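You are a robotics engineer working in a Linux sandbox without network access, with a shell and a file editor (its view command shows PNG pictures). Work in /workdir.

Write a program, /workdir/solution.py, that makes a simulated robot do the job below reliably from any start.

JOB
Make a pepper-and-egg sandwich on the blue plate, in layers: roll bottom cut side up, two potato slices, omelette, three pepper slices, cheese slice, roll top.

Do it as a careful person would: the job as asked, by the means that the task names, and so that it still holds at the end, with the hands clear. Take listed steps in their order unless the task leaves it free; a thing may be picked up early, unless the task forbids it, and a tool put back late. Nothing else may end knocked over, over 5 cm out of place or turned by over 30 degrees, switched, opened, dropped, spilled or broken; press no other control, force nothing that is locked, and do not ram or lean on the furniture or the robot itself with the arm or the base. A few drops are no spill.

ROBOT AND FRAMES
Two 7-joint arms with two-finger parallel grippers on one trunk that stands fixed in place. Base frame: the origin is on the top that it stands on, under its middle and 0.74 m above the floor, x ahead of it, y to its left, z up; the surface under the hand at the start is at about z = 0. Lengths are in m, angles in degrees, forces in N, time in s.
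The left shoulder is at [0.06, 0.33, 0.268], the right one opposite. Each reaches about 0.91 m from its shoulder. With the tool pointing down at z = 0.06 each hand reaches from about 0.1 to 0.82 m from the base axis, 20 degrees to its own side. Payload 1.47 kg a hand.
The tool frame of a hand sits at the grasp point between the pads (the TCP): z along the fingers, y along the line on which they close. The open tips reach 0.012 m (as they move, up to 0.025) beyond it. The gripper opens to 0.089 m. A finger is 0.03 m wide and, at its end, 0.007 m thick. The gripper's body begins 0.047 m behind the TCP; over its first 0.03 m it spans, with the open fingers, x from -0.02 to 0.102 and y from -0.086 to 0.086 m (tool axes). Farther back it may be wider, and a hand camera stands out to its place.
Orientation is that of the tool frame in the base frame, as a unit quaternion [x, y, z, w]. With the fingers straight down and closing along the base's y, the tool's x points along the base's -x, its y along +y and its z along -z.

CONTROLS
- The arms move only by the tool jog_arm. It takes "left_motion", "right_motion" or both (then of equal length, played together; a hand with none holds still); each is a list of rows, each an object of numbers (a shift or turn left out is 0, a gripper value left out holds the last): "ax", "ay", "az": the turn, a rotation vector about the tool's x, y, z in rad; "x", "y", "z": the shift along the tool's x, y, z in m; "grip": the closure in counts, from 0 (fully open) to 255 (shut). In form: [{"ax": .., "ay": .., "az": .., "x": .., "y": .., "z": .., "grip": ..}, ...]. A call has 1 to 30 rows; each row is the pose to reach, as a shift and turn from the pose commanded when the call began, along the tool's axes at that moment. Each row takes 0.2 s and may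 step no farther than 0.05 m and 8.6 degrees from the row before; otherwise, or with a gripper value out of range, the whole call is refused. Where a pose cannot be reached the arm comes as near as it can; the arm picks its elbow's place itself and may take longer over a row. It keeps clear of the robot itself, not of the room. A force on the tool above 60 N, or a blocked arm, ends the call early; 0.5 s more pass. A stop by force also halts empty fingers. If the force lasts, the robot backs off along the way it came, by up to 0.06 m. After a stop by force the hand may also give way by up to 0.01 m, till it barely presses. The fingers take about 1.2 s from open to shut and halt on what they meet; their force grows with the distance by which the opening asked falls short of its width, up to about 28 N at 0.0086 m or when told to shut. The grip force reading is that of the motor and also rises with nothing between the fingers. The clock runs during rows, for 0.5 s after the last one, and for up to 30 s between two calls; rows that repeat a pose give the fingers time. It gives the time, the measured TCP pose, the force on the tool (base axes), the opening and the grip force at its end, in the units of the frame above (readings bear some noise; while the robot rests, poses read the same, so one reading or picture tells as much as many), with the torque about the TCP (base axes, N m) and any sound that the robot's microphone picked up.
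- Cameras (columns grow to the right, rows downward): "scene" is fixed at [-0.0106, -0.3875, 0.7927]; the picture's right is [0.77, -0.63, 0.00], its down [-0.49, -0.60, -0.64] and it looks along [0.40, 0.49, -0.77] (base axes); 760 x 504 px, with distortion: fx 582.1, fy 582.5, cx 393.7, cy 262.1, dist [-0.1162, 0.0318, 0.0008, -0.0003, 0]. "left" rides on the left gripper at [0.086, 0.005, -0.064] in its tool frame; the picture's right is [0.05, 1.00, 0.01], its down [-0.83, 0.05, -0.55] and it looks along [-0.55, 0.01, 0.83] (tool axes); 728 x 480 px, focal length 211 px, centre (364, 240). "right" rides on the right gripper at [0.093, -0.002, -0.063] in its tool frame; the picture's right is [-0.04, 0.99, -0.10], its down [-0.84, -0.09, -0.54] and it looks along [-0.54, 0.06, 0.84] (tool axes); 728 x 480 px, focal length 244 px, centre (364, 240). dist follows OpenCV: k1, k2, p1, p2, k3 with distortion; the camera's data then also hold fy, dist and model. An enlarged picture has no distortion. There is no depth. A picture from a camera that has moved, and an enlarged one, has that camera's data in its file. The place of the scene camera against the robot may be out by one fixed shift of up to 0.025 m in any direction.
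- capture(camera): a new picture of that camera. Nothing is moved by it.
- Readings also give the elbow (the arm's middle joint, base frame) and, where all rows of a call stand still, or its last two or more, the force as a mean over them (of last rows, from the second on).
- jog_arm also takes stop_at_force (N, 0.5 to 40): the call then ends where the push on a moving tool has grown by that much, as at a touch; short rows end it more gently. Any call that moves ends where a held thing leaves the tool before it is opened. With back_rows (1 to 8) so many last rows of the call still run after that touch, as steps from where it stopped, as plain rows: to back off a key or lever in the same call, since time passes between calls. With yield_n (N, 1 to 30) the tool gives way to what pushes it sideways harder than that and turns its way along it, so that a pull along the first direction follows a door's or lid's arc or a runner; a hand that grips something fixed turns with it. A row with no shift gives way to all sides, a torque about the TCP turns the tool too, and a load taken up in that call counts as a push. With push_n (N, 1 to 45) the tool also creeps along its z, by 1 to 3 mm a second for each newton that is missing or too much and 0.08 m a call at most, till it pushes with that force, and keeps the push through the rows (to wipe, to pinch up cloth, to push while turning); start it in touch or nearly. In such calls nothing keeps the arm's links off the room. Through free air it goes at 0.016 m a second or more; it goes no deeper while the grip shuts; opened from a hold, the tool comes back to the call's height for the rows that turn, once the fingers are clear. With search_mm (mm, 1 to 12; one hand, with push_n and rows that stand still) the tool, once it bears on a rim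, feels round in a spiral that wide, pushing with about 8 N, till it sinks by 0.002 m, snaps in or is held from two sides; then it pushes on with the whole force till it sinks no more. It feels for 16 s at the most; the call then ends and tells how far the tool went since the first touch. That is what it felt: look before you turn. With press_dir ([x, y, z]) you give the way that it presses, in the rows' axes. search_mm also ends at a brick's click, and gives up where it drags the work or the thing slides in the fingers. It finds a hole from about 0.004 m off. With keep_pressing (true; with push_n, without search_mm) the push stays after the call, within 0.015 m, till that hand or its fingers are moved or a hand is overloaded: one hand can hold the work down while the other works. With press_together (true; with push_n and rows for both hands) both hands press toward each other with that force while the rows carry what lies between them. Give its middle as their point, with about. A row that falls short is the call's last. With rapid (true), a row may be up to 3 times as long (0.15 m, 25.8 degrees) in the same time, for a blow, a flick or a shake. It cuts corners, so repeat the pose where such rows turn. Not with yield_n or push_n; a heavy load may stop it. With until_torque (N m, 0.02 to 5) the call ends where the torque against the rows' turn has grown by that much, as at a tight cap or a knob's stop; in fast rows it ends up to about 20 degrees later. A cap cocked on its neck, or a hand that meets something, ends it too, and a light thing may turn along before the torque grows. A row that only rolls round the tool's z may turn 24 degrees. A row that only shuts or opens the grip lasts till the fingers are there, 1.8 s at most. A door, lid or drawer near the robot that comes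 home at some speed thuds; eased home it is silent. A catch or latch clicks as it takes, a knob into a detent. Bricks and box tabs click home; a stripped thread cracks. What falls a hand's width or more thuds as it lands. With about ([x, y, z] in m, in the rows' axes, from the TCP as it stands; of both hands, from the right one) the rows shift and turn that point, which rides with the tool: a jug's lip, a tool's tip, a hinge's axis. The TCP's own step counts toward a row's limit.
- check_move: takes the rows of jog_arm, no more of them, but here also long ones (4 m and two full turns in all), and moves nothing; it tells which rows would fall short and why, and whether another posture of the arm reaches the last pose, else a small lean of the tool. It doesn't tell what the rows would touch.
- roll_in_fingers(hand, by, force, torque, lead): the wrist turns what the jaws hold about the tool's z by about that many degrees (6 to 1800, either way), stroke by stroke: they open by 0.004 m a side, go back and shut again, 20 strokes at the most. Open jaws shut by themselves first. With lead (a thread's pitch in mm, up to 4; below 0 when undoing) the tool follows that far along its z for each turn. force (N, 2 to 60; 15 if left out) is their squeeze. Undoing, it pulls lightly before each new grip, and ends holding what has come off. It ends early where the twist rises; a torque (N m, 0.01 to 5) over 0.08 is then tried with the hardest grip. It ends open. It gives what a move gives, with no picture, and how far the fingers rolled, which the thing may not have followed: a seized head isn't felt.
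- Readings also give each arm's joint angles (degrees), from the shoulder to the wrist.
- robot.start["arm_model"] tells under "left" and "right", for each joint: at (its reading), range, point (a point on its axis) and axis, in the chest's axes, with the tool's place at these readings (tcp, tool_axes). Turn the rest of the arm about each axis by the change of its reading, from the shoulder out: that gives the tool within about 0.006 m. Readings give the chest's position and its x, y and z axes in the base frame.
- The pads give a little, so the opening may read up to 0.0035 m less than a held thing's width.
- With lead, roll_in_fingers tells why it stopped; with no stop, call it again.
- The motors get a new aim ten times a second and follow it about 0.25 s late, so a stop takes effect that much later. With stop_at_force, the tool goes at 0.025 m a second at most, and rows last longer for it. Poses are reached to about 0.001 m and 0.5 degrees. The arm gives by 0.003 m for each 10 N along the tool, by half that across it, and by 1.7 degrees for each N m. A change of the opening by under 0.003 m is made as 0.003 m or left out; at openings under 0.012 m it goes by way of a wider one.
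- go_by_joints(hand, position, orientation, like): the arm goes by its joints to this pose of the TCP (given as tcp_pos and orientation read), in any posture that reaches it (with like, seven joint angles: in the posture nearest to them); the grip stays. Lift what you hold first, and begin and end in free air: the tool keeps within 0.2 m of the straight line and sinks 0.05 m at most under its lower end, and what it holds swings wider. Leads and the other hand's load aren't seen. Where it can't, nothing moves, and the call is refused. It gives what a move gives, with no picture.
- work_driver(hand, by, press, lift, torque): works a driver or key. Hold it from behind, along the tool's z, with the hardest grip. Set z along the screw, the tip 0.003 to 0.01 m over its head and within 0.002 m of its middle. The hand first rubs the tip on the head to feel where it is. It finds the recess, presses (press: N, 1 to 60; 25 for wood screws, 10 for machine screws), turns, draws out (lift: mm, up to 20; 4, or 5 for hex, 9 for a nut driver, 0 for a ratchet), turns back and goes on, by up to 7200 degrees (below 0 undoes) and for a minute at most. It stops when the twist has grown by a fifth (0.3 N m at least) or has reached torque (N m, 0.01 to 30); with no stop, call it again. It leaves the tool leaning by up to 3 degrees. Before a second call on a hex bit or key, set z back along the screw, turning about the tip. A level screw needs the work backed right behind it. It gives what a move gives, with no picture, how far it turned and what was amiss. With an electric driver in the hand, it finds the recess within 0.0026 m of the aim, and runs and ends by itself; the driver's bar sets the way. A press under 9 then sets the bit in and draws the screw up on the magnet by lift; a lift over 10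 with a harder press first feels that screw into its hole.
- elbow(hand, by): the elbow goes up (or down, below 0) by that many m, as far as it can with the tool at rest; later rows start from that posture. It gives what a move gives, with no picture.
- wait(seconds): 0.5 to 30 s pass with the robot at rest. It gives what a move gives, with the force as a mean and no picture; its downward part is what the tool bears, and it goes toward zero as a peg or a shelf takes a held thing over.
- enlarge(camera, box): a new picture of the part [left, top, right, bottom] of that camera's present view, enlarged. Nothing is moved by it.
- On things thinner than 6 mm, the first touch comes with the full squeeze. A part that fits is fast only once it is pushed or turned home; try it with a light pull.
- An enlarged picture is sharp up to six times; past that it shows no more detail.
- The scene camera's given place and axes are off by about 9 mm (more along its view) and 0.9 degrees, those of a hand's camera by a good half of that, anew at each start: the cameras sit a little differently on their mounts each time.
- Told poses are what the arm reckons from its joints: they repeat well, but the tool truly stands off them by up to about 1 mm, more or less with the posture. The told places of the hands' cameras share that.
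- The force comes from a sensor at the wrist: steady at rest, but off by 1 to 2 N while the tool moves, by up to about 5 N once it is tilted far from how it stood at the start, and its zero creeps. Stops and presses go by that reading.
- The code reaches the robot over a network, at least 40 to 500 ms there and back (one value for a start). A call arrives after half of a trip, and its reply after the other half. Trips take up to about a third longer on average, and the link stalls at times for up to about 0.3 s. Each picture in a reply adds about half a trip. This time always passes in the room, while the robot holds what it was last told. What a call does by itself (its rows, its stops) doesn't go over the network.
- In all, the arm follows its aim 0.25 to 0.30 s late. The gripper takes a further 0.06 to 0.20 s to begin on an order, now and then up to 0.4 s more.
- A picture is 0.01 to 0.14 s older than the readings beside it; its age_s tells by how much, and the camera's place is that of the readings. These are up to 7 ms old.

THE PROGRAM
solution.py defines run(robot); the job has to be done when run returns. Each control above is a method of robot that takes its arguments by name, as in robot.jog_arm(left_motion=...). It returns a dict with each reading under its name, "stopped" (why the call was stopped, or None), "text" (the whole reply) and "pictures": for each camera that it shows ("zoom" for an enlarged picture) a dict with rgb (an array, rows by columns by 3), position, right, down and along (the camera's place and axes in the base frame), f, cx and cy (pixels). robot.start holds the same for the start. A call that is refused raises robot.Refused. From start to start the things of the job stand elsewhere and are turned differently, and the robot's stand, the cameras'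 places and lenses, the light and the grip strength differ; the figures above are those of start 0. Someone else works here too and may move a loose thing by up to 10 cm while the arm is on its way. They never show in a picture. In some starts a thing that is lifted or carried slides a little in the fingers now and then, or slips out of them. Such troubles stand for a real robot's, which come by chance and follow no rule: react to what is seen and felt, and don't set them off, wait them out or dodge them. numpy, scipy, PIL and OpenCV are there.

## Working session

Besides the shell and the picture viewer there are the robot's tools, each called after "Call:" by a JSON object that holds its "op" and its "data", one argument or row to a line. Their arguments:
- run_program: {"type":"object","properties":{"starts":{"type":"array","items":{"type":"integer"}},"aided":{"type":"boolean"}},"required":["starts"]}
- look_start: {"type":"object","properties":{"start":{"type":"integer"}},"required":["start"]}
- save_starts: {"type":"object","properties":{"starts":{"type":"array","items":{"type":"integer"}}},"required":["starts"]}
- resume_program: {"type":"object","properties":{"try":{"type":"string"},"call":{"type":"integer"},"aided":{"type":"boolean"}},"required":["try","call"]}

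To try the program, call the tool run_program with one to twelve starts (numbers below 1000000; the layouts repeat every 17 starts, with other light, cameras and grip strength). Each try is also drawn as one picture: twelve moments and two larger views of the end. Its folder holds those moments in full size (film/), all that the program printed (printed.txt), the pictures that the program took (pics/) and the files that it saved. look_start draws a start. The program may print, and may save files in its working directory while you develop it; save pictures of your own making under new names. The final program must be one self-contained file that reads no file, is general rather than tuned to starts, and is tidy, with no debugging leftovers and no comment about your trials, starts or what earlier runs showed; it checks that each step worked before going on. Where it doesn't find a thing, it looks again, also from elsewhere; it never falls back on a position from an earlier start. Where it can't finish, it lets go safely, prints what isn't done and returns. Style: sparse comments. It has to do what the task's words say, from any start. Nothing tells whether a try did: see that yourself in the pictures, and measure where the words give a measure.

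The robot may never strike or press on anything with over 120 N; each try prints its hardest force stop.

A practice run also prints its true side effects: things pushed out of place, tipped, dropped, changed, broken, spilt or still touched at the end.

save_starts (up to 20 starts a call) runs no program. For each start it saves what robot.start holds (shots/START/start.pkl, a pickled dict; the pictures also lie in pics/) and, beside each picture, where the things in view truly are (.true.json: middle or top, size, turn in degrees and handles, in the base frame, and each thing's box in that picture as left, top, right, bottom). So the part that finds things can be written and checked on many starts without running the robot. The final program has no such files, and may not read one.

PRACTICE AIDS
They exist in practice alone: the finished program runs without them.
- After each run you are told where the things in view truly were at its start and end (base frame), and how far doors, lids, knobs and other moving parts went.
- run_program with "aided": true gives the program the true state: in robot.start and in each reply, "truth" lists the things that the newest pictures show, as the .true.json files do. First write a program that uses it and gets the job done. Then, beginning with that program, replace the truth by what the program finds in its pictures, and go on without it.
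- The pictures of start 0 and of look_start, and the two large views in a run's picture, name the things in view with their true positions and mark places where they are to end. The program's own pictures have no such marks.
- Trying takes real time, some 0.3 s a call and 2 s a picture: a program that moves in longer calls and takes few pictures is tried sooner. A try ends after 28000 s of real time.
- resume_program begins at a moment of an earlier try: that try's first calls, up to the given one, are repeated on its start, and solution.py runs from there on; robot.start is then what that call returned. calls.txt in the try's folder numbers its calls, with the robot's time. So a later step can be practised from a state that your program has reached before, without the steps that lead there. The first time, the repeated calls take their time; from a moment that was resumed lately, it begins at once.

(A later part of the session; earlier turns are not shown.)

View /workdir/dev/sc0.png

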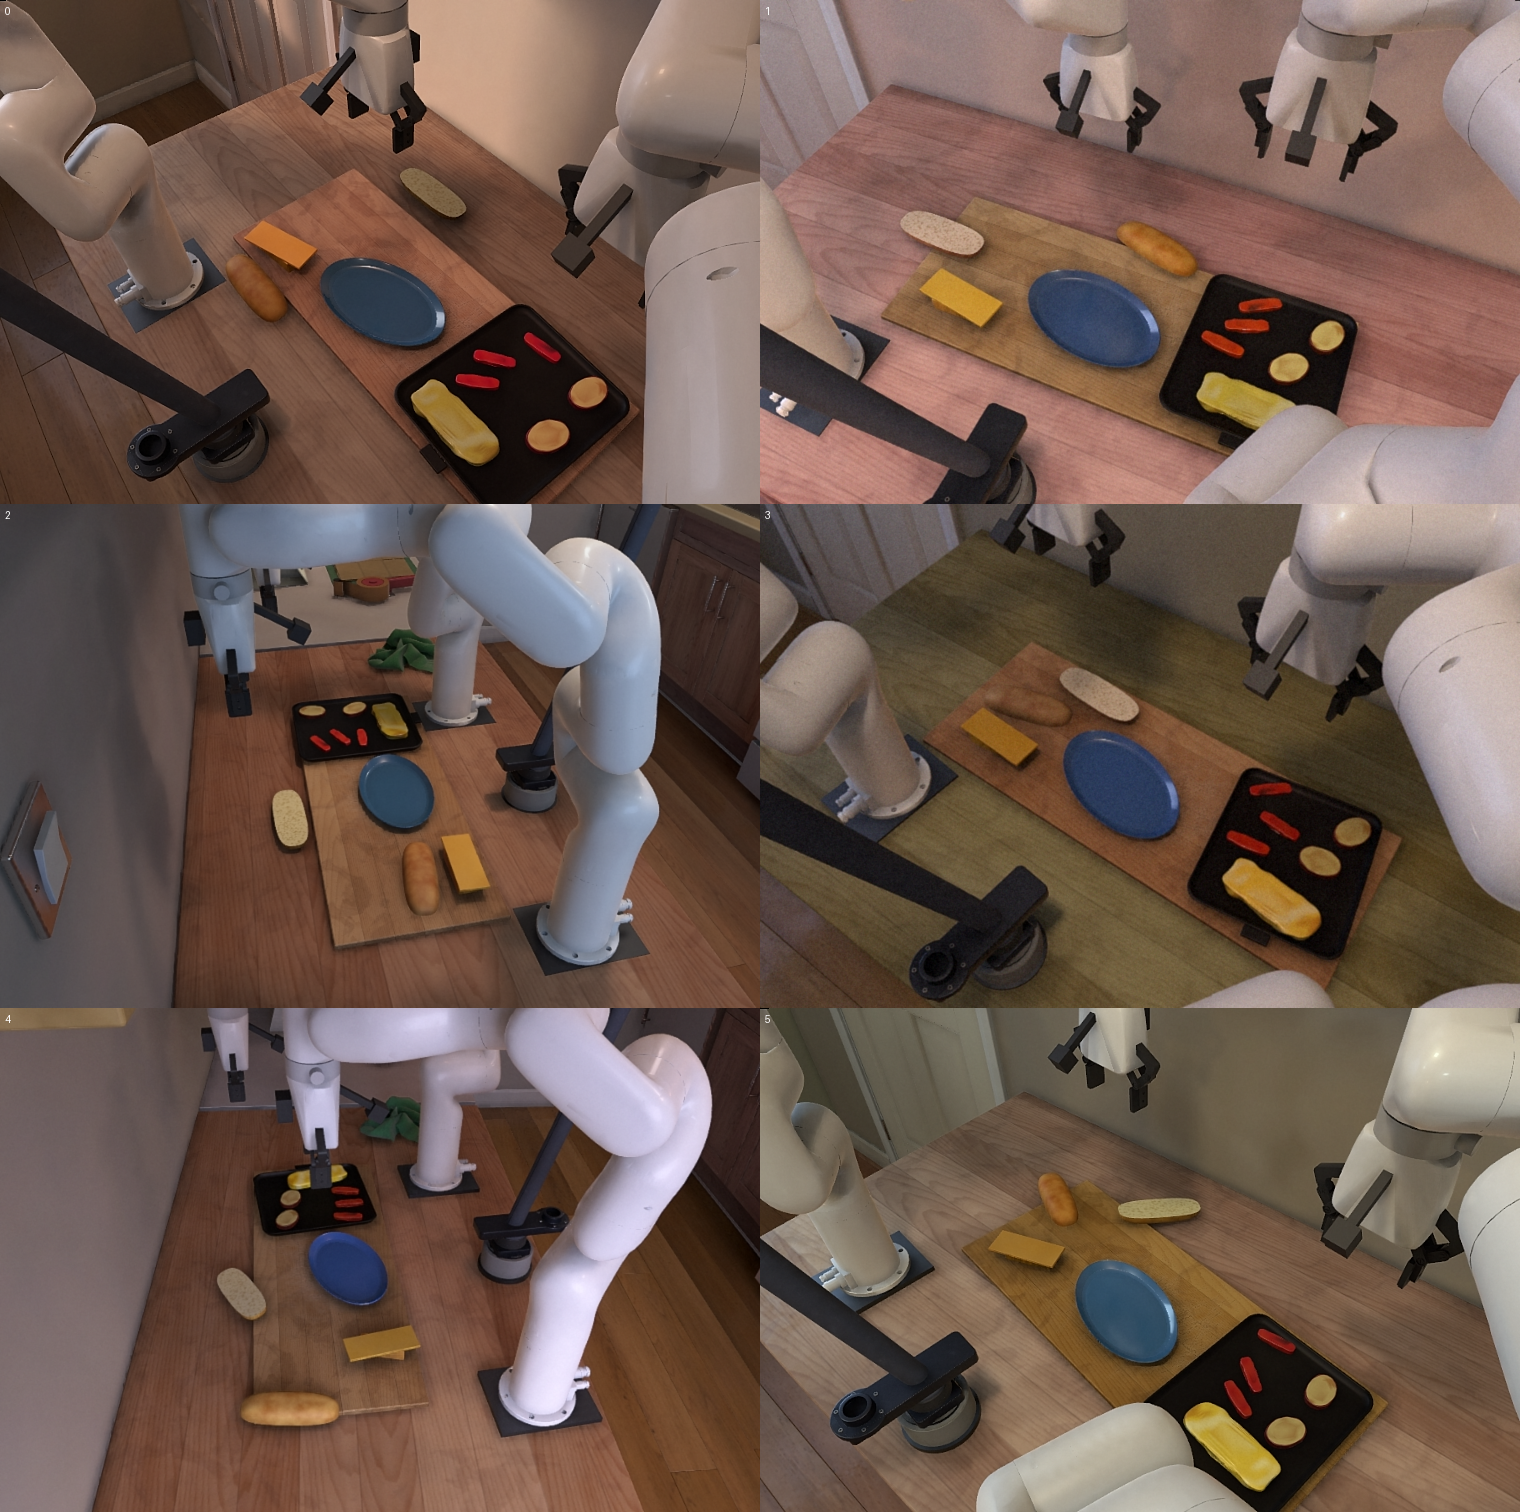

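View /workdir/dev/sc6.png

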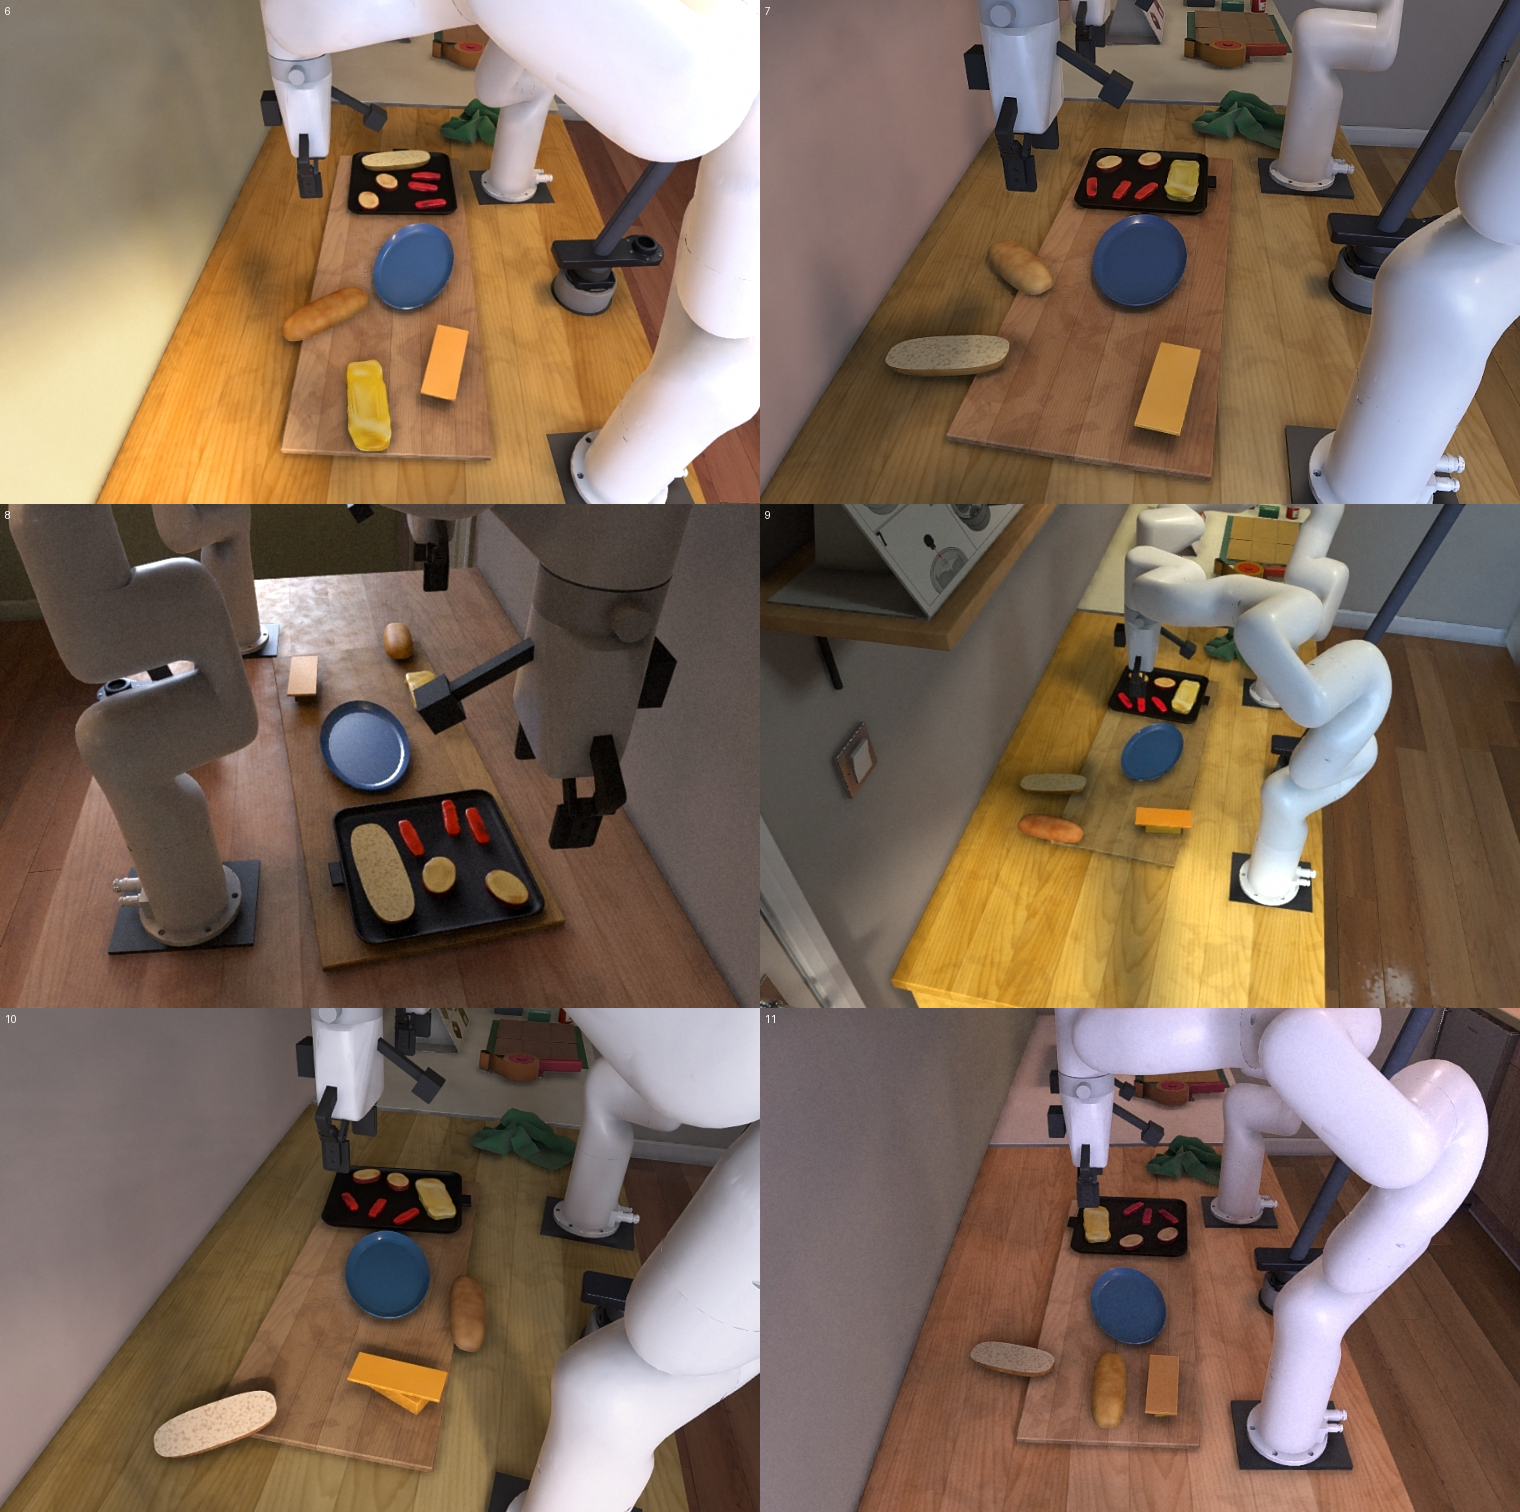

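View /workdir/dev/sc12.png

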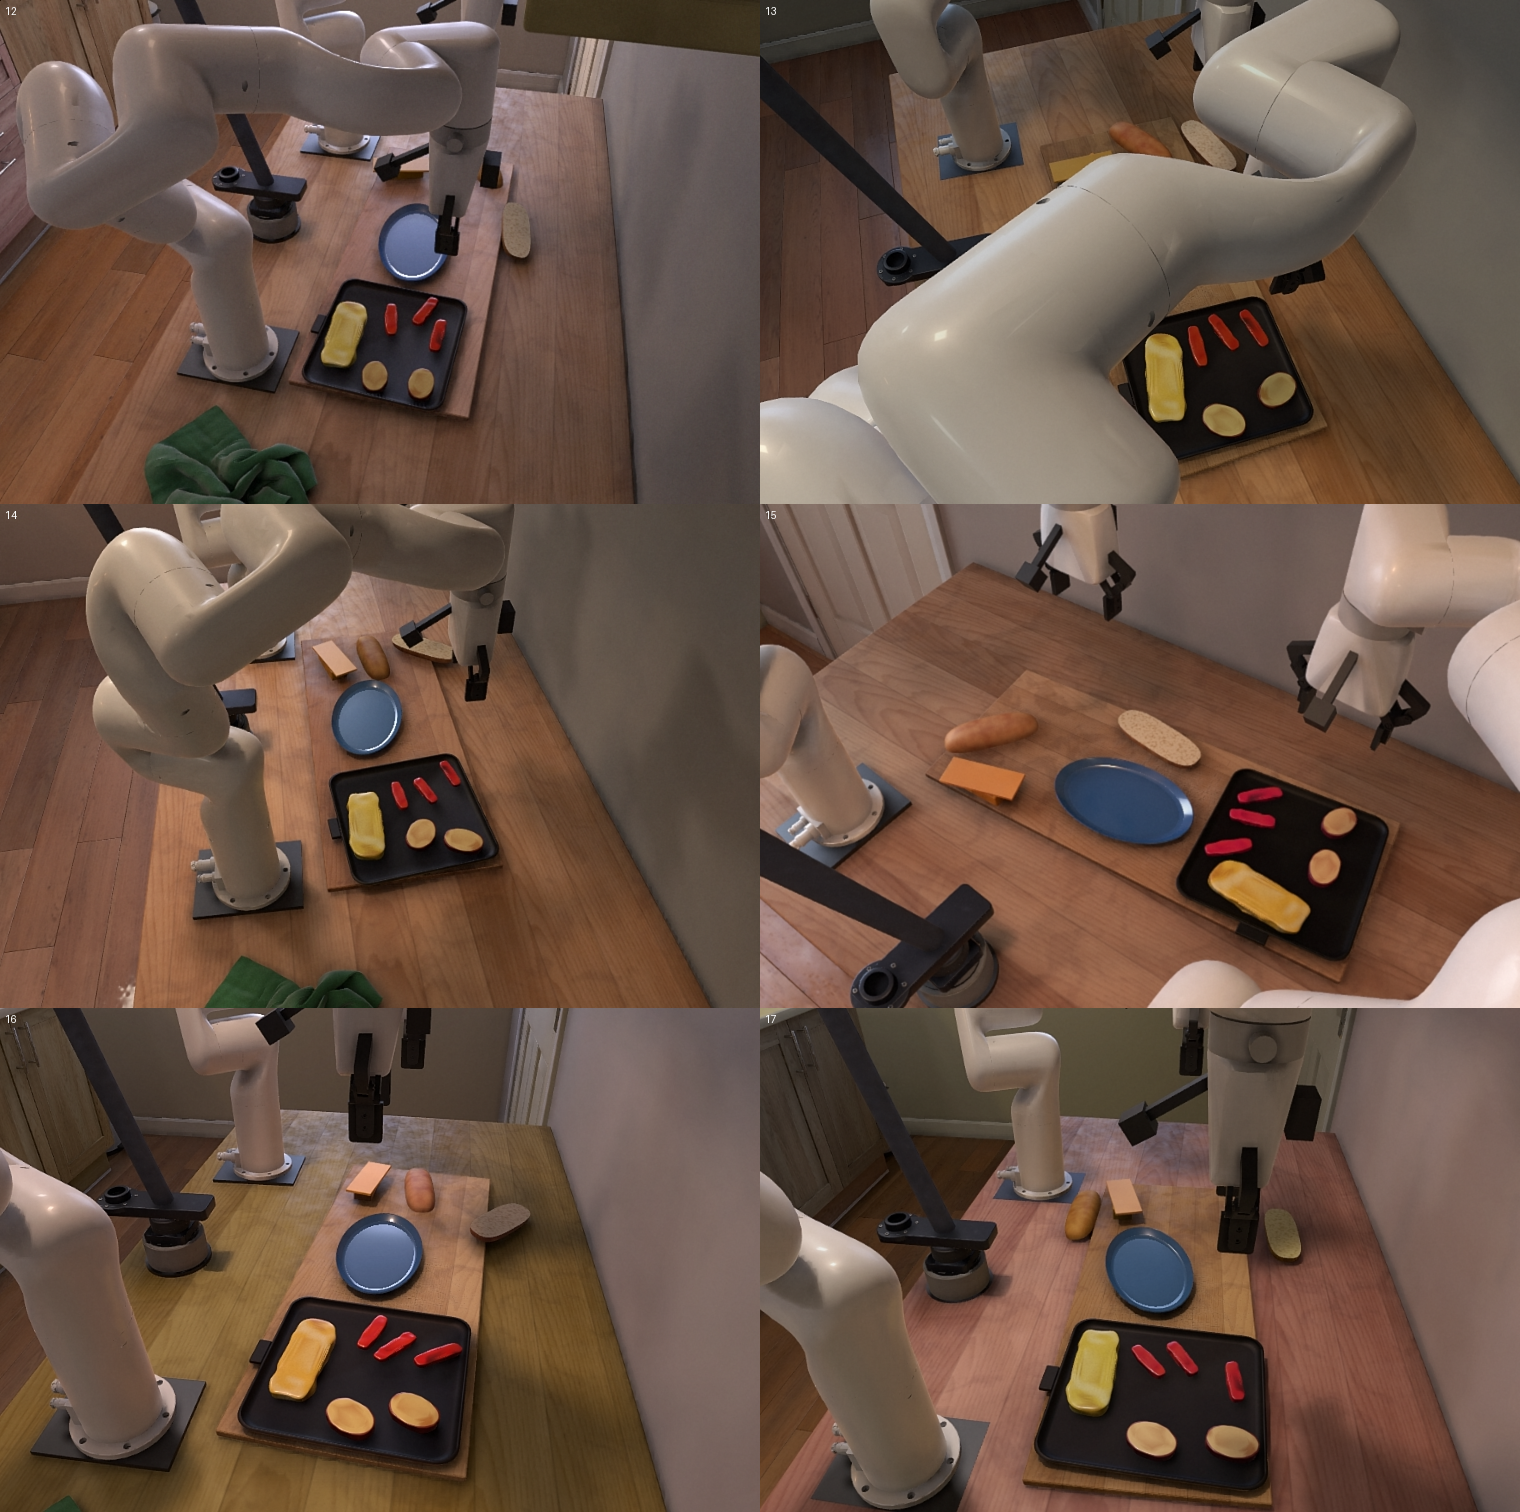

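```bash
cd /workdir && python3 -c "
import json,pickle
for s in range(20):
    d=pickle.load(open(f'shots/{s}/start.pkl','rb'))
    print('==',s,d['left_tcp_pos'],d['right_tcp_pos'],d['left_orientation'],d['chest position'],d['pictures']['scene']['position'],[d['pictures'][c]['f'] for c in d['pictures']], d['arm_model']['left']['point'][0])
    T=json.load(open(f'shots/{s}/pics/000_scene.true.json'))['things']
    for t in T: print('  ',t['name'][:14].ljust(14),t['centre'],t['size'],t['yaw'],t['tilt'],t['foot_top_z'],{k:v for k,v in t.items() if k not in('name','centre','size','yaw','tilt','foot_top_z','box')} or '')
"
```

```text
== 0 [0.3743, 0.1153, 0.3022] [0.3911, -0.248, 0.3333] [0.0, 1.0, 0.0, 0.0] [0.0002, 0.0, 0.268] [-0.0106 -0.3875  0.7927] [582.1, 243.8, 211.4] [0.06, 0.33, 0.0]
   roll bottom    [0.545, 0.188, 0.009] [0.16, 0.058, 0.017] 91.0 0 [0.0, 0.017] 
   potato slice   [0.345, -0.279, 0.021] [0.063, 0.045, 0.011] -19.0 0 [0.015, 0.026] 
   potato slice   [0.44, -0.273, 0.021] [0.063, 0.045, 0.011] -7.0 0 [0.015, 0.026] 
   omelette       [0.261, -0.18, 0.023] [0.142, 0.058, 0.015] 91.0 0 [0.015, 0.03] 
   roasted pepper [0.33, -0.156, 0.02] [0.064, 0.019, 0.009] -48.0 0 [0.015, 0.024] 
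   roasted pepper [0.376, -0.144, 0.02] [0.064, 0.019, 0.009] 125.0 0 [0.015, 0.024] 
   roasted pepper [0.446, -0.178, 0.02] [0.064, 0.019, 0.009] -83.0 0 [0.015, 0.024] 
   cheese slice   [0.245, 0.243, 0.038] [0.125, 0.05, 0.005] 107.0 0 [0.036, 0.041] 
   roll top       [0.169, 0.214, 0.019] [0.16, 0.058, 0.027] 90.0 12 [0.0, 0.038] 
   blue oval plat [0.312, 0.048, 0.02] [0.228, 0.139, 0.017] -74.0 0 [0.011, 0.029] 
   beech cutting  [0.34, 0.001, 0.006] [0.684, 0.28, 0.011] -89.0 0 [0.0, 0.011] 
   black griddle  [0.339, -0.207, 0.018] [0.239, 0.289, 0.012] 87.0 0 [0.011, 0.024] 
   cheddar block  [0.242, 0.247, 0.024] [0.092, 0.037, 0.024] 97.0 0 [0.011, 0.036] 
== 1 [0.4603, 0.0468, 0.2247] [0.3935, -0.2439, 0.3377] [0.0, 1.0, 0.0, 0.0] [0.0001, 0.0001, 0.2679] [-0.1938 -0.2715  0.8428] [648.9, 224.9, 214.5] [0.06, 0.33, 0.0]
   roll bottom    [0.339, 0.295, 0.018] [0.16, 0.058, 0.017] 87.0 0 [0.01, 0.027] 
   potato slice   [0.315, -0.305, 0.019] [0.062, 0.044, 0.011] 137.0 0 [0.013, 0.025] 
   potato slice   [0.389, -0.345, 0.019] [0.062, 0.044, 0.011] -23.0 0 [0.013, 0.025] 
   omelette       [0.237, -0.266, 0.021] [0.142, 0.058, 0.015] 88.0 0 [0.013, 0.029] 
   roasted pepper [0.318, -0.204, 0.018] [0.067, 0.02, 0.01] -98.0 0 [0.013, 0.023] 
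   roasted pepper [0.363, -0.228, 0.018] [0.067, 0.02, 0.01] -69.0 0 [0.013, 0.023] 
   roasted pepper [0.406, -0.235, 0.018] [0.067, 0.02, 0.01] 120.0 0 [0.013, 0.023] 
   cheese slice   [0.232, 0.186, 0.037] [0.125, 0.05, 0.005] -99.0 0 [0.035, 0.04] 
   roll top       [0.46, -0.044, 0.02] [0.16, 0.058, 0.027] 71.0 12 [-0.004, 0.044] 
   blue oval plat [0.287, -0.008, 0.018] [0.228, 0.139, 0.017] -104.0 0 [0.01, 0.027] 
   beech cutting  [0.305, -0.043, 0.004] [0.688, 0.28, 0.011] -90.0 0 [-0.002, 0.01] 
   black griddle  [0.306, -0.266, 0.016] [0.238, 0.274, 0.013] 90.0 0 [0.01, 0.022] 
   cheddar block  [0.23, 0.187, 0.022] [0.083, 0.033, 0.025] 92.0 0 [0.01, 0.035] 
== 2 [0.523, 0.0777, 0.3457] [0.4562, -0.4504, 0.2671] [0.0, 1.0, 0.0, 0.0] [0.0001, 0.0001, 0.2681] [0.4957 0.8716 0.8118] [623.6, 223.4, 263.9] [0.06, 0.33, 0.0]
   roll bottom    [0.471, -0.017, 0.008] [0.16, 0.058, 0.017] -88.0 0 [0.0, 0.017] 
   potato slice   [0.287, -0.359, 0.021] [0.063, 0.044, 0.01] 34.0 0 [0.016, 0.026] 
   potato slice   [0.385, -0.368, 0.021] [0.063, 0.044, 0.01] -12.0 0 [0.016, 0.026] 
   omelette       [0.219, -0.292, 0.023] [0.142, 0.058, 0.015] -87.0 0 [0.016, 0.031] 
   roasted pepper [0.292, -0.241, 0.02] [0.064, 0.019, 0.009] -95.0 0 [0.016, 0.024] 
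   roasted pepper [0.339, -0.252, 0.02] [0.064, 0.019, 0.009] 118.0 0 [0.016, 0.024] 
   roasted pepper [0.385, -0.236, 0.02] [0.064, 0.019, 0.009] 116.0 0 [0.016, 0.024] 
   cheese slice   [0.197, 0.18, 0.036] [0.125, 0.05, 0.005] -93.0 0 [0.034, 0.039] 
   roll top       [0.272, 0.179, 0.025] [0.16, 0.058, 0.027] 80.0 0 [0.012, 0.039] 
   blue oval plat [0.261, -0.046, 0.02] [0.228, 0.139, 0.017] -91.0 0 [0.011, 0.029] 
   black griddle  [0.29, -0.293, 0.018] [0.235, 0.285, 0.014] 89.0 0 [0.011, 0.025] 
   beech cutting  [0.289, -0.065, 0.006] [0.702, 0.281, 0.012] -91.0 0 [0.0, 0.012] 
== 3 [0.3501, 0.1756, 0.3404] [0.3603, -0.1527, 0.3311] [0.0, 1.0, 0.0, 0.0] [-0.0001, 0.0, 0.2679] [-0.1062 -0.3363  0.8573] [642.5, 220.0, 267.7] [0.06, 0.33, 0.0]
   roll bottom    [0.398, 0.196, 0.016] [0.16, 0.058, 0.017] 91.0 0 [0.007, 0.024] 
   potato slice   [0.371, -0.256, 0.017] [0.061, 0.043, 0.012] 105.0 0 [0.011, 0.023] 
   potato slice   [0.443, -0.268, 0.017] [0.061, 0.043, 0.012] -19.0 0 [0.011, 0.023] 
   omelette       [0.279, -0.233, 0.019] [0.142, 0.058, 0.015] 90.0 0 [0.011, 0.026] 
   roasted pepper [0.331, -0.16, 0.015] [0.064, 0.019, 0.008] -76.0 0 [0.011, 0.02] 
   roasted pepper [0.385, -0.179, 0.015] [0.064, 0.019, 0.008] -89.0 0 [0.011, 0.02] 
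   roasted pepper [0.429, -0.133, 0.015] [0.064, 0.019, 0.008] 135.0 0 [0.011, 0.02] 
   cheese slice   [0.222, 0.249, 0.035] [0.125, 0.05, 0.005] -87.0 0 [0.033, 0.038] 
   roll top       [0.307, 0.277, 0.021] [0.16, 0.058, 0.027] 111.0 0 [0.007, 0.034] 
   blue oval plat [0.289, 0.052, 0.016] [0.228, 0.139, 0.017] -101.0 0 [0.007, 0.024] 
   black griddle  [0.343, -0.217, 0.014] [0.224, 0.264, 0.013] 104.0 0 [0.007, 0.02] 
   cheddar block  [0.222, 0.252, 0.02] [0.091, 0.036, 0.026] 102.0 0 [0.007, 0.033] 
   beech cutting  [0.319, 0.016, 0.001] [0.723, 0.278, 0.011] -85.0 0 [-0.004, 0.007] 
== 4 [0.3833, 0.0813, 0.3278] [0.5025, -0.3248, 0.2743] [-0.003, 1.0, 0.0, -0.001] [-0.0, 0.0001, 0.268] [0.4675 0.9252 0.8721] [648.9, 241.6, 244.3] [0.06, 0.33, 0.0]
   roll bottom    [0.531, 0.015, 0.007] [0.16, 0.058, 0.017] 113.0 12 [-0.014, 0.028] 
   potato slice   [0.413, -0.276, 0.012] [0.062, 0.044, 0.011] 68.0 0 [0.006, 0.017] 
   potato slice   [0.427, -0.2, 0.012] [0.062, 0.044, 0.011] -121.0 0 [0.006, 0.017] 
   omelette       [0.343, -0.354, 0.014] [0.142, 0.058, 0.015] -168.0 0 [0.006, 0.021] 
   roasted pepper [0.287, -0.29, 0.011] [0.063, 0.019, 0.009] -15.0 0 [0.006, 0.016] 
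   roasted pepper [0.284, -0.24, 0.011] [0.063, 0.019, 0.009] 180.0 0 [0.006, 0.016] 
   roasted pepper [0.294, -0.191, 0.011] [0.063, 0.019, 0.009] 168.0 0 [0.006, 0.016] 
   cheese slice   [0.297, 0.199, 0.029] [0.125, 0.05, 0.005] -174.0 0 [0.026, 0.031] 
   roll top       [0.465, 0.294, 0.016] [0.16, 0.058, 0.027] -10.0 0 [0.002, 0.029] 
   blue oval plat [0.322, -0.023, 0.011] [0.228, 0.139, 0.017] -76.0 0 [0.002, 0.019] 
   black griddle  [0.363, -0.284, 0.009] [0.251, 0.254, 0.013] -177.0 0 [0.002, 0.015] 
   cheddar block  [0.294, 0.194, 0.014] [0.08, 0.032, 0.024] 161.0 0 [0.002, 0.026] 
   beech cutting  [0.366, -0.052, -0.004] [0.728, 0.286, 0.012] -93.0 0 [-0.01, 0.002] 
== 5 [0.4504, 0.1068, 0.2808] [0.4202, -0.3419, 0.2771] [0.0, 1.0, 0.0, 0.0] [0.0, 0.0, 0.2678] [-0.0595 -0.4735  0.7295] [560.4, 216.3, 256.1] [0.06, 0.33, 0.0]
   roll bottom    [0.523, 0.082, 0.006] [0.16, 0.058, 0.017] 148.0 7 [-0.012, 0.024] 
   potato slice   [0.319, -0.36, 0.011] [0.058, 0.041, 0.011] -24.0 0 [0.006, 0.016] 
   potato slice   [0.406, -0.358, 0.011] [0.058, 0.041, 0.011] 11.0 0 [0.006, 0.016] 
   omelette       [0.252, -0.319, 0.013] [0.142, 0.058, 0.015] -92.0 0 [0.005, 0.021] 
   roasted pepper [0.313, -0.282, 0.01] [0.061, 0.019, 0.009] -111.0 0 [0.006, 0.015] 
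   roasted pepper [0.358, -0.269, 0.01] [0.061, 0.019, 0.009] 58.0 0 [0.006, 0.015] 
   roasted pepper [0.433, -0.26, 0.01] [0.061, 0.019, 0.009] -79.0 0 [0.006, 0.015] 
   cheese slice   [0.272, 0.159, 0.027] [0.125, 0.05, 0.005] -65.0 0 [0.025, 0.03] 
   roll top       [0.408, 0.25, 0.015] [0.16, 0.058, 0.027] 67.0 0 [0.002, 0.029] 
   blue oval plat [0.311, -0.05, 0.01] [0.228, 0.139, 0.017] -105.0 0 [0.002, 0.019] 
   black griddle  [0.315, -0.308, 0.008] [0.226, 0.288, 0.012] 88.0 0 [0.002, 0.014] 
   cheddar block  [0.277, 0.157, 0.013] [0.086, 0.034, 0.023] 117.0 0 [0.002, 0.025] 
   beech cutting  [0.334, -0.083, -0.004] [0.696, 0.294, 0.011] -92.0 0 [-0.009, 0.002] 
== 6 [0.4615, -0.0351, 0.2525] [0.3814, -0.5151, 0.2941] [0.0, 1.0, 0.0, 0.0] [-0.0, -0.0001, 0.2681] [0.3768 0.5871 0.6797] [491.9, 249.9, 233.0] [0.06, 0.33, 0.0]
   roll bottom    [0.313, -0.407, 0.023] [0.16, 0.058, 0.017] -173.0 0 [0.014, 0.031] 
   potato slice   [0.339, -0.327, 0.019] [0.061, 0.043, 0.011] 120.0 0 [0.014, 0.025] 
   potato slice   [0.381, -0.26, 0.019] [0.061, 0.043, 0.011] -76.0 0 [0.014, 0.025] 
   omelette       [0.393, 0.209, 0.018] [0.142, 0.058, 0.015] -85.0 0 [0.01, 0.025] 
   roasted pepper [0.25, -0.348, 0.019] [0.066, 0.02, 0.009] -4.0 0 [0.014, 0.023] 
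   roasted pepper [0.261, -0.308, 0.019] [0.066, 0.02, 0.009] -15.0 0 [0.014, 0.023] 
   roasted pepper [0.251, -0.246, 0.019] [0.066, 0.02, 0.009] 9.0 0 [0.014, 0.023] 
   cheese slice   [0.274, 0.156, 0.037] [0.125, 0.05, 0.005] -108.0 0 [0.035, 0.04] 
   roll top       [0.459, 0.037, 0.024] [0.16, 0.058, 0.027] -149.0 0 [0.01, 0.037] 
   blue oval plat [0.301, -0.067, 0.019] [0.228, 0.139, 0.017] -110.0 0 [0.01, 0.027] 
   beech cutting  [0.336, -0.081, 0.004] [0.734, 0.288, 0.012] -95.0 0 [-0.001, 0.01] 
   black griddle  [0.305, -0.34, 0.016] [0.231, 0.248, 0.012] 177.0 0 [0.01, 0.022] Traceback (most recent call last):
  File "<string>", line 7, in <module>
    for t in T: print('  ',t['name'][:14].ljust(14),t['centre'],t['size'],t['yaw'],t['tilt'],t['foot_top_z'],{k:v for k,v in t.items() if k not in('name','centre','size','yaw','tilt','foot_top_z','box')} or '')
                                                                ~^^^^^^^^
KeyError: 'size'
```

```bash
cd /workdir && cat > dev/lst.py <<'E'
import json,pickle,sys
def truth(s):
    out=[]
    for c in ('scene','left','right'):
        for t in json.load(open(f'/workdir/shots/{s}/pics/000_{c}.true.json'))['things']:
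            if 'size' not in t:
                continue
            if not any(o['name']==t['name'] and o['centre']==t['centre'] for o in out): out.append(t)
    return out
if __name__=='__main__':
  for s in map(int,sys.argv[1:]):
    d=pickle.load(open(f'shots/{s}/start.pkl','rb'))
    print('==',s,d['left_tcp_pos'],d['right_tcp_pos'],[d['pictures'][c]['f'] for c in d['pictures']])
    print('  '+' | '.join(f"{t['name'].replace('roasted ','').replace('roll ','r')[:5]} {t['centre'][0]*1000:.0f},{t['centre'][1]*1000:.0f},{t['foot_top_z'][0]*1000:.0f} y{t['yaw']:.0f}"+(f" T{t['tilt']}" if t['tilt'] else '') for t in truth(s)))
E
python3 dev/lst.py $(seq 7 19); python3 - <<'E'
import json,glob
for f in sorted(glob.glob('/workdir/shots/*/pics/*.true.json')):
    for t in json.load(open(f))['things']:
        if 'size' not in t: print(f[15:],t)
E
python3 -c "
import cv2,scipy,numpy;print(cv2.__version__,scipy.__version__,numpy.__version__)"; python3 -c "import torch" ; python3 -c "import sklearn"; python3 -c "import matplotlib"; which gcc g++ cc
```

```text
== 7 [0.4395, 0.146, 0.2546] [0.4559, -0.2786, 0.2469] [580.8, 228.1, 259.0]
  rbott 554,220,-10 y-176 T6 | potat 357,-324,8 y73 | potat 434,-300,8 y60 | omele 288,-255,8 y-92 | peppe 351,-206,8 y64 | peppe 395,-206,8 y-102 | peppe 451,-208,8 y99 | chees 275,248,28 y82 | rtop 522,26,-9 y135 T8 | blue  339,-8,4 y-89 | black 350,-255,4 y90 | beech 355,-23,-7 y-92
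== 8 [0.3903, -0.0327, 0.3037] [0.4148, -0.4925, 0.3253] [629.6, 251.4, 215.7]
  rbott 300,-315,9 y101 | potat 373,-325,9 y73 | potat 454,-351,9 y-55 | omele 415,83,5 y96 | peppe 345,-257,9 y-76 | peppe 405,-223,9 y-90 | peppe 439,-242,9 y-84 | chees 198,132,31 y88 | rtop 385,281,-7 y87 T8 | blue  296,-49,5 y-85 | beech 326,-75,-6 y-83 | black 360,-295,5 y97 | chedd 201,132,5 y-94
== 9 [0.3774, 0.1046, 0.3221] [0.4058, -0.2227, 0.2618] [655.4, 233.4, 237.6]
  rbott 574,147,-4 y-176 T6 | potat 363,-298,13 y-179 | potat 440,-310,13 y-26 | omele 298,-248,13 y-98 | peppe 367,-201,13 y-54 | peppe 414,-192,13 y-79 | peppe 460,-199,13 y125 | chees 300,225,35 y-174 | rtop 550,281,-2 y-11 T7 | blue  357,-6,10 y-105 | black 364,-255,10 y84 | beech 376,-19,-2 y-94 | chedd 300,231,10 y-173
== 10 [0.3834, 0.0787, 0.3081] [0.394, -0.2428, 0.3388] [577.6, 241.2, 241.7]
  rbott 490,315,-15 y37 T15 | potat 441,-333,7 y-48 | potat 510,-335,7 y-142 | omele 352,-291,7 y119 | peppe 390,-217,7 y-117 | peppe 451,-228,7 y-94 | peppe 510,-233,7 y-50 | chees 290,180,26 y0 | rtop 227,-1,-10 y102 T15 | blue  374,-43,3 y-71 | chedd 290,183,3 y160 | beech 394,-45,-9 y-85 | black 421,-277,3 y101
== 11 [0.3704, 0.1272, 0.3314] [0.4134, -0.2088, 0.2641] [623.6, 249.6, 227.2]
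  rbott 514,186,-10 y-19 T7 | potat 312,-172,7 y41 | potat 231,-199,7 y-121 | omele 393,-241,7 y96 | peppe 309,-312,7 y49 | peppe 276,-278,7 y83 | peppe 227,-278,7 y-55 | chees 254,257,29 y86 | rtop 343,247,4 y90 | blue  315,39,4 y-79 | black 322,-245,4 y-93 | beech 330,-4,-8 y-92 | chedd 253,259,4 y93
== 12 [0.3781, 0.1022, 0.3458] [0.3884, -0.2509, 0.2807] [642.5, 234.8, 242.6]
  rbott 489,71,-10 y96 T14 | potat 295,-342,9 y-78 | potat 370,-341,9 y-88 | omele 225,-268,9 y-88 | peppe 295,-217,9 y-78 | peppe 349,-186,9 y-110 | peppe 380,-235,9 y-92 | chees 224,213,31 y12 | rtop 402,280,5 y-64 | blue  297,-9,5 y-85 | black 291,-260,5 y87 | beech 314,-30,-7 y-91 | chedd 226,216,5 y18
== 13 [0.4532, 0.0929, 0.2808] [0.394, -0.2422, 0.3317] [544.0, 244.0, 256.0]
  rbott 517,211,0 y-73 | potat 359,-336,16 y146 | potat 453,-311,16 y-156 | omele 292,-249,16 y-102 | peppe 357,-212,16 y-93 | peppe 405,-199,16 y-73 | peppe 456,-203,16 y102 | chees 254,196,34 y2 | rtop 382,247,12 y123 | blue  315,-1,12 y-97 | black 356,-261,12 y91 | beech 346,-41,0 y-87 | chedd 250,197,12 y-152
== 14 [0.424, 0.185, 0.2675] [0.4295, -0.1733, 0.2552] [636.1, 220.2, 259.2]
  rbott 436,239,4 y-35 | potat 343,-290,8 y-120 | potat 410,-312,8 y-22 | omele 253,-256,8 y89 | peppe 319,-198,8 y-82 | peppe 367,-191,8 y112 | peppe 418,-155,8 y105 | chees 229,207,27 y113 | rtop 317,230,4 y98 | blue  283,22,4 y-102 | black 322,-243,4 y97 | chedd 224,208,4 y107 | beech 312,-16,-8 y-88
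== 15 [0.4433, 0.1334, 0.2674] [0.4651, -0.2542, 0.2512] [642.5, 265.3, 254.1]
  rbott 471,27,2 y-93 | potat 421,-306,6 y12 | potat 504,-287,6 y-14 | omele 327,-256,6 y-88 | peppe 369,-179,6 y-43 | peppe 432,-179,6 y-68 | peppe 475,-165,6 y138 | chees 232,188,24 y111 | rtop 316,263,2 y-35 | blue  340,-4,2 y-79 | black 397,-254,2 y101 | beech 380,-36,-9 y-82 | chedd 228,187,2 y-84
== 16 [0.3798, 0.0956, 0.3268] [0.3459, -0.1833, 0.3411] [554.5, 227.3, 246.5]
  rbott 550,145,-10 y51 T10 | potat 336,-313,9 y149 | potat 411,-296,9 y-28 | omele 264,-225,9 y-98 | peppe 349,-164,9 y68 | peppe 382,-189,9 y47 | peppe 438,-199,9 y-150 | chees 300,245,31 y-104 | rtop 400,252,5 y-84 | blue  341,25,5 y-92 | black 334,-233,5 y84 | beech 362,-8,-6 y-96 | chedd 296,247,5 y84
== 17 [0.3591, 0.1565, 0.3354] [0.411, -0.2126, 0.3019] [540.6, 234.7, 253.2]
  rbott 545,188,0 y91 | potat 345,-279,15 y-19 | potat 440,-273,15 y-7 | omele 261,-180,15 y91 | peppe 330,-156,15 y-48 | peppe 376,-144,15 y125 | peppe 446,-178,15 y-83 | chees 245,243,36 y107 | rtop 168,214,0 y90 T12 | blue  312,48,11 y-74 | black 339,-207,11 y87 | chedd 242,247,11 y97 | beech 340,1,0 y-89
== 18 [0.5391, 0.054, 0.275] [0.4399, -0.3184, 0.2793] [648.9, 266.1, 253.9]
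  rbott 339,295,10 y87 | potat 315,-305,13 y137 | potat 389,-345,13 y-23 | omele 237,-266,13 y88 | peppe 318,-204,13 y-98 | peppe 363,-228,13 y-69 | peppe 406,-235,13 y120 | chees 232,186,35 y-99 | rtop 460,-44,-4 y71 T12 | blue  287,-8,10 y-104 | black 306,-266,10 y90 | beech 305,-43,-2 y-90 | chedd 230,187,10 y92
== 19 [0.4627, 0.0096, 0.2609] [0.3902, -0.4257, 0.2844] [549.0, 251.9, 247.6]
  rbott 471,-17,0 y-88 | potat 287,-359,16 y34 | potat 385,-368,16 y-12 | omele 219,-293,16 y-87 | peppe 292,-241,16 y-95 | peppe 339,-252,16 y118 | peppe 385,-236,16 y116 | chees 197,180,34 y-93 | rtop 272,179,12 y80 | blue  261,-46,11 y-91 | black 290,-293,11 y89 | beech 289,-65,0 y-91
19/pics/000_left.true.json {'name': 'napkin', 'centre': [0.096, -0.622, 0.017], 'corners': [[-0.042, -0.626, 0.008], [0.137, -0.699, 0.02], [0.208, -0.6, 0.015], [0.015, -0.498, 0.0]], 'top_z': 0.064, 'own_corners': [[0.144, -0.594, 0.0], [0.193, -0.669, 0.0], [0.093, -0.691, 0.0], [0.015, -0.498, 0.0]], 'lies_open': 0.33}
19/pics/000_right.true.json {'name': 'napkin', 'centre': [0.096, -0.622, 0.017], 'corners': [[-0.042, -0.626, 0.008], [0.137, -0.699, 0.02], [0.208, -0.6, 0.015], [0.015, -0.498, 0.0]], 'top_z': 0.064, 'own_corners': [[0.144, -0.594, 0.0], [0.193, -0.669, 0.0], [0.093, -0.691, 0.0], [0.015, -0.498, 0.0]], 'lies_open': 0.33}
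19/pics/000_scene.true.json {'name': 'napkin', 'centre': [0.096, -0.622, 0.017], 'corners': [[-0.042, -0.626, 0.008], [0.137, -0.699, 0.02], [0.208, -0.6, 0.015], [0.015, -0.498, 0.0]], 'top_z': 0.064, 'own_corners': [[0.144, -0.594, 0.0], [0.193, -0.669, 0.0], [0.093, -0.691, 0.0], [0.015, -0.498, 0.0]], 'lies_open': 0.33, 'box': [506, 111, 549, 158]}
6/pics/000_left.true.json {'name': 'napkin', 'centre': [0.075, -0.577, 0.016], 'corners': [[-0.062, -0.566, 0.007], [0.107, -0.658, 0.018], [0.189, -0.568, 0.013], [0.008, -0.444, -0.001]], 'top_z': 0.062, 'own_corners': [[0.126, -0.554, -0.001], [0.166, -0.635, -0.001], [0.065, -0.645, -0.001], [0.008, -0.444, -0.001]], 'lies_open': 0.33}
6/pics/000_right.true.json {'name': 'napkin', 'centre': [0.075, -0.577, 0.016], 'corners': [[-0.062, -0.566, 0.007], [0.107, -0.658, 0.018], [0.189, -0.568, 0.013], [0.008, -0.444, -0.001]], 'top_z': 0.062, 'own_corners': [[0.126, -0.554, -0.001], [0.166, -0.635, -0.001], [0.065, -0.645, -0.001], [0.008, -0.444, -0.001]], 'lies_open': 0.33}
6/pics/000_scene.true.json {'name': 'napkin', 'centre': [0.075, -0.577, 0.016], 'corners': [[-0.062, -0.566, 0.007], [0.107, -0.658, 0.018], [0.189, -0.568, 0.013], [0.008, -0.444, -0.001]], 'top_z': 0.062, 'own_corners': [[0.126, -0.554, -0.001], [0.166, -0.635, -0.001], [0.065, -0.645, -0.001], [0.008, -0.444, -0.001]], 'lies_open': 0.33, 'box': [439, 98, 502, 147]}
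8/pics/000_left.true.json {'name': 'napkin', 'centre': [0.122, -0.604, 0.011], 'corners': [[-0.015, -0.615, 0.002], [0.167, -0.678, 0.014], [0.233, -0.576, 0.009], [0.035, -0.484, -0.005]], 'top_z': 0.058, 'own_corners': [[0.169, -0.573, -0.005], [0.221, -0.646, -0.005], [0.123, -0.673, -0.005], [0.035, -0.484, -0.005]], 'lies_open': 0.33}
8/pics/000_right.true.json {'name': 'napkin', 'centre': [0.122, -0.604, 0.011], 'corners': [[-0.015, -0.615, 0.002], [0.167, -0.678, 0.014], [0.233, -0.576, 0.009], [0.035, -0.484, -0.005]], 'top_z': 0.058, 'own_corners': [[0.169, -0.573, -0.005], [0.221, -0.646, -0.005], [0.123, -0.673, -0.005], [0.035, -0.484, -0.005]], 'lies_open': 0.33, 'box': [230, 0, 277, 6]}
8/pics/000_scene.true.json {'name': 'napkin', 'centre': [0.122, -0.604, 0.011], 'corners': [[-0.015, -0.615, 0.002], [0.167, -0.678, 0.014], [0.233, -0.576, 0.009], [0.035, -0.484, -0.005]], 'top_z': 0.058, 'own_corners': [[0.169, -0.573, -0.005], [0.221, -0.646, -0.005], [0.123, -0.673, -0.005], [0.035, -0.484, -0.005]], 'lies_open': 0.33}
4.12.0 1.16.1 2.3.5Traceback (most recent call last):
  File "<string>", line 1, in <module>
    import torch
ModuleNotFoundError: No module named 'torch'
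Traceback (most recent call last):
  File "<string>", line 1, in <module>
    import sklearn
ModuleNotFoundError: No module named 'sklearn'
Traceback (most recent call last):
  File "<string>", line 1, in <module>
    import matplotlib
ModuleNotFoundError: No module named 'matplotlib'
which: no gcc in (/usr/local/sbin:/usr/local/bin:/usr/sbin:/usr/bin:/sbin:/bin)
which: no g++ in (/usr/local/sbin:/usr/local/bin:/usr/sbin:/usr/bin:/sbin:/bin)
which: no cc in (/usr/local/sbin:/usr/local/bin:/usr/sbin:/usr/bin:/sbin:/bin)
```

Call:
{"op": "look_start", "data": {
  "start": 7
}}

```text
time: 0.0
left_tcp_pos: [0.4395, 0.146, 0.2546]
left_orientation: [-0.003, 1.0, -0.001, 0.0]
left_force: [0.0, 0.0, 0.0]
left_torque: [0.0, 0.0, 0.0]
left_gripper_width: 0.0888
left_gripper_force: 0.1
left_joint angles: [46.7, -10.8, -19.6, 123.3, -3.8, 66.8, -150.7]
left_elbow: [0.0688, 0.3461, 0.5651]
right_tcp_pos: [0.4559, -0.2786, 0.2469]
right_orientation: [0.0, 1.0, 0.0, 0.0]
right_force: [0.0, 0.0, 0.0]
right_torque: [0.0, 0.0, 0.0]
right_gripper_width: 0.0888
right_gripper_force: 0.1
right_joint angles: [80.8, -34.7, -61.2, 126.8, -31.3, 74.2, -146.0]
right_elbow: [0.0821, -0.4818, 0.523]
chest position: [0.0002, 0.0002, 0.268]
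chest axes: [[1.0, -0.0003, 0.0], [0.0003, 1.0, 0.0], [0.0, 0.0, 1.0]]
pictures: runs/002_start7/pics/000_scene.png, runs/002_start7/pics/000_right.png, runs/002_start7/pics/000_left.png
```

View /workdir/runs/002_start7/pics/000_scene.png

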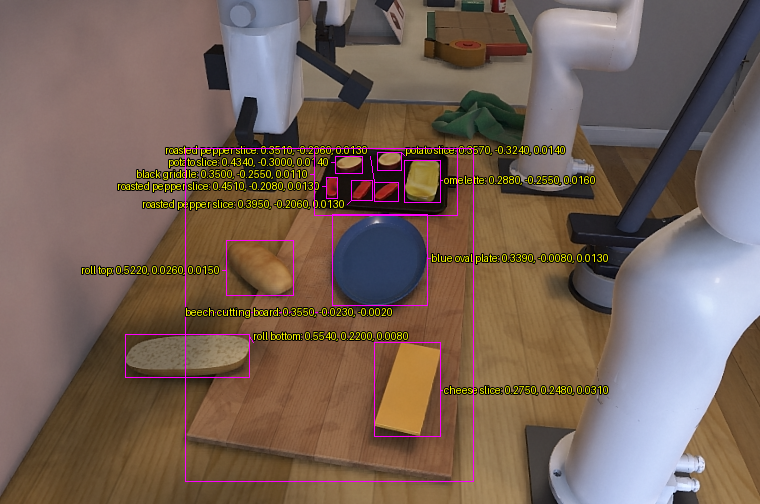

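```bash
cd /workdir && python3 -c "
from PIL import Image,ImageDraw
W=Image.new('RGB',(728*2,480*3))
for i,s in enumerate((6,8,9)):
    for j,c in enumerate(('right','left')):
        im=Image.open(f'shots/{s}/pics/000_{c}.png'); ImageDraw.Draw(im).text((5,5),str(s))
        W.paste(im,(j*728,i*480))
W.save('dev/h.png')
"
```

```text
(no output)
```

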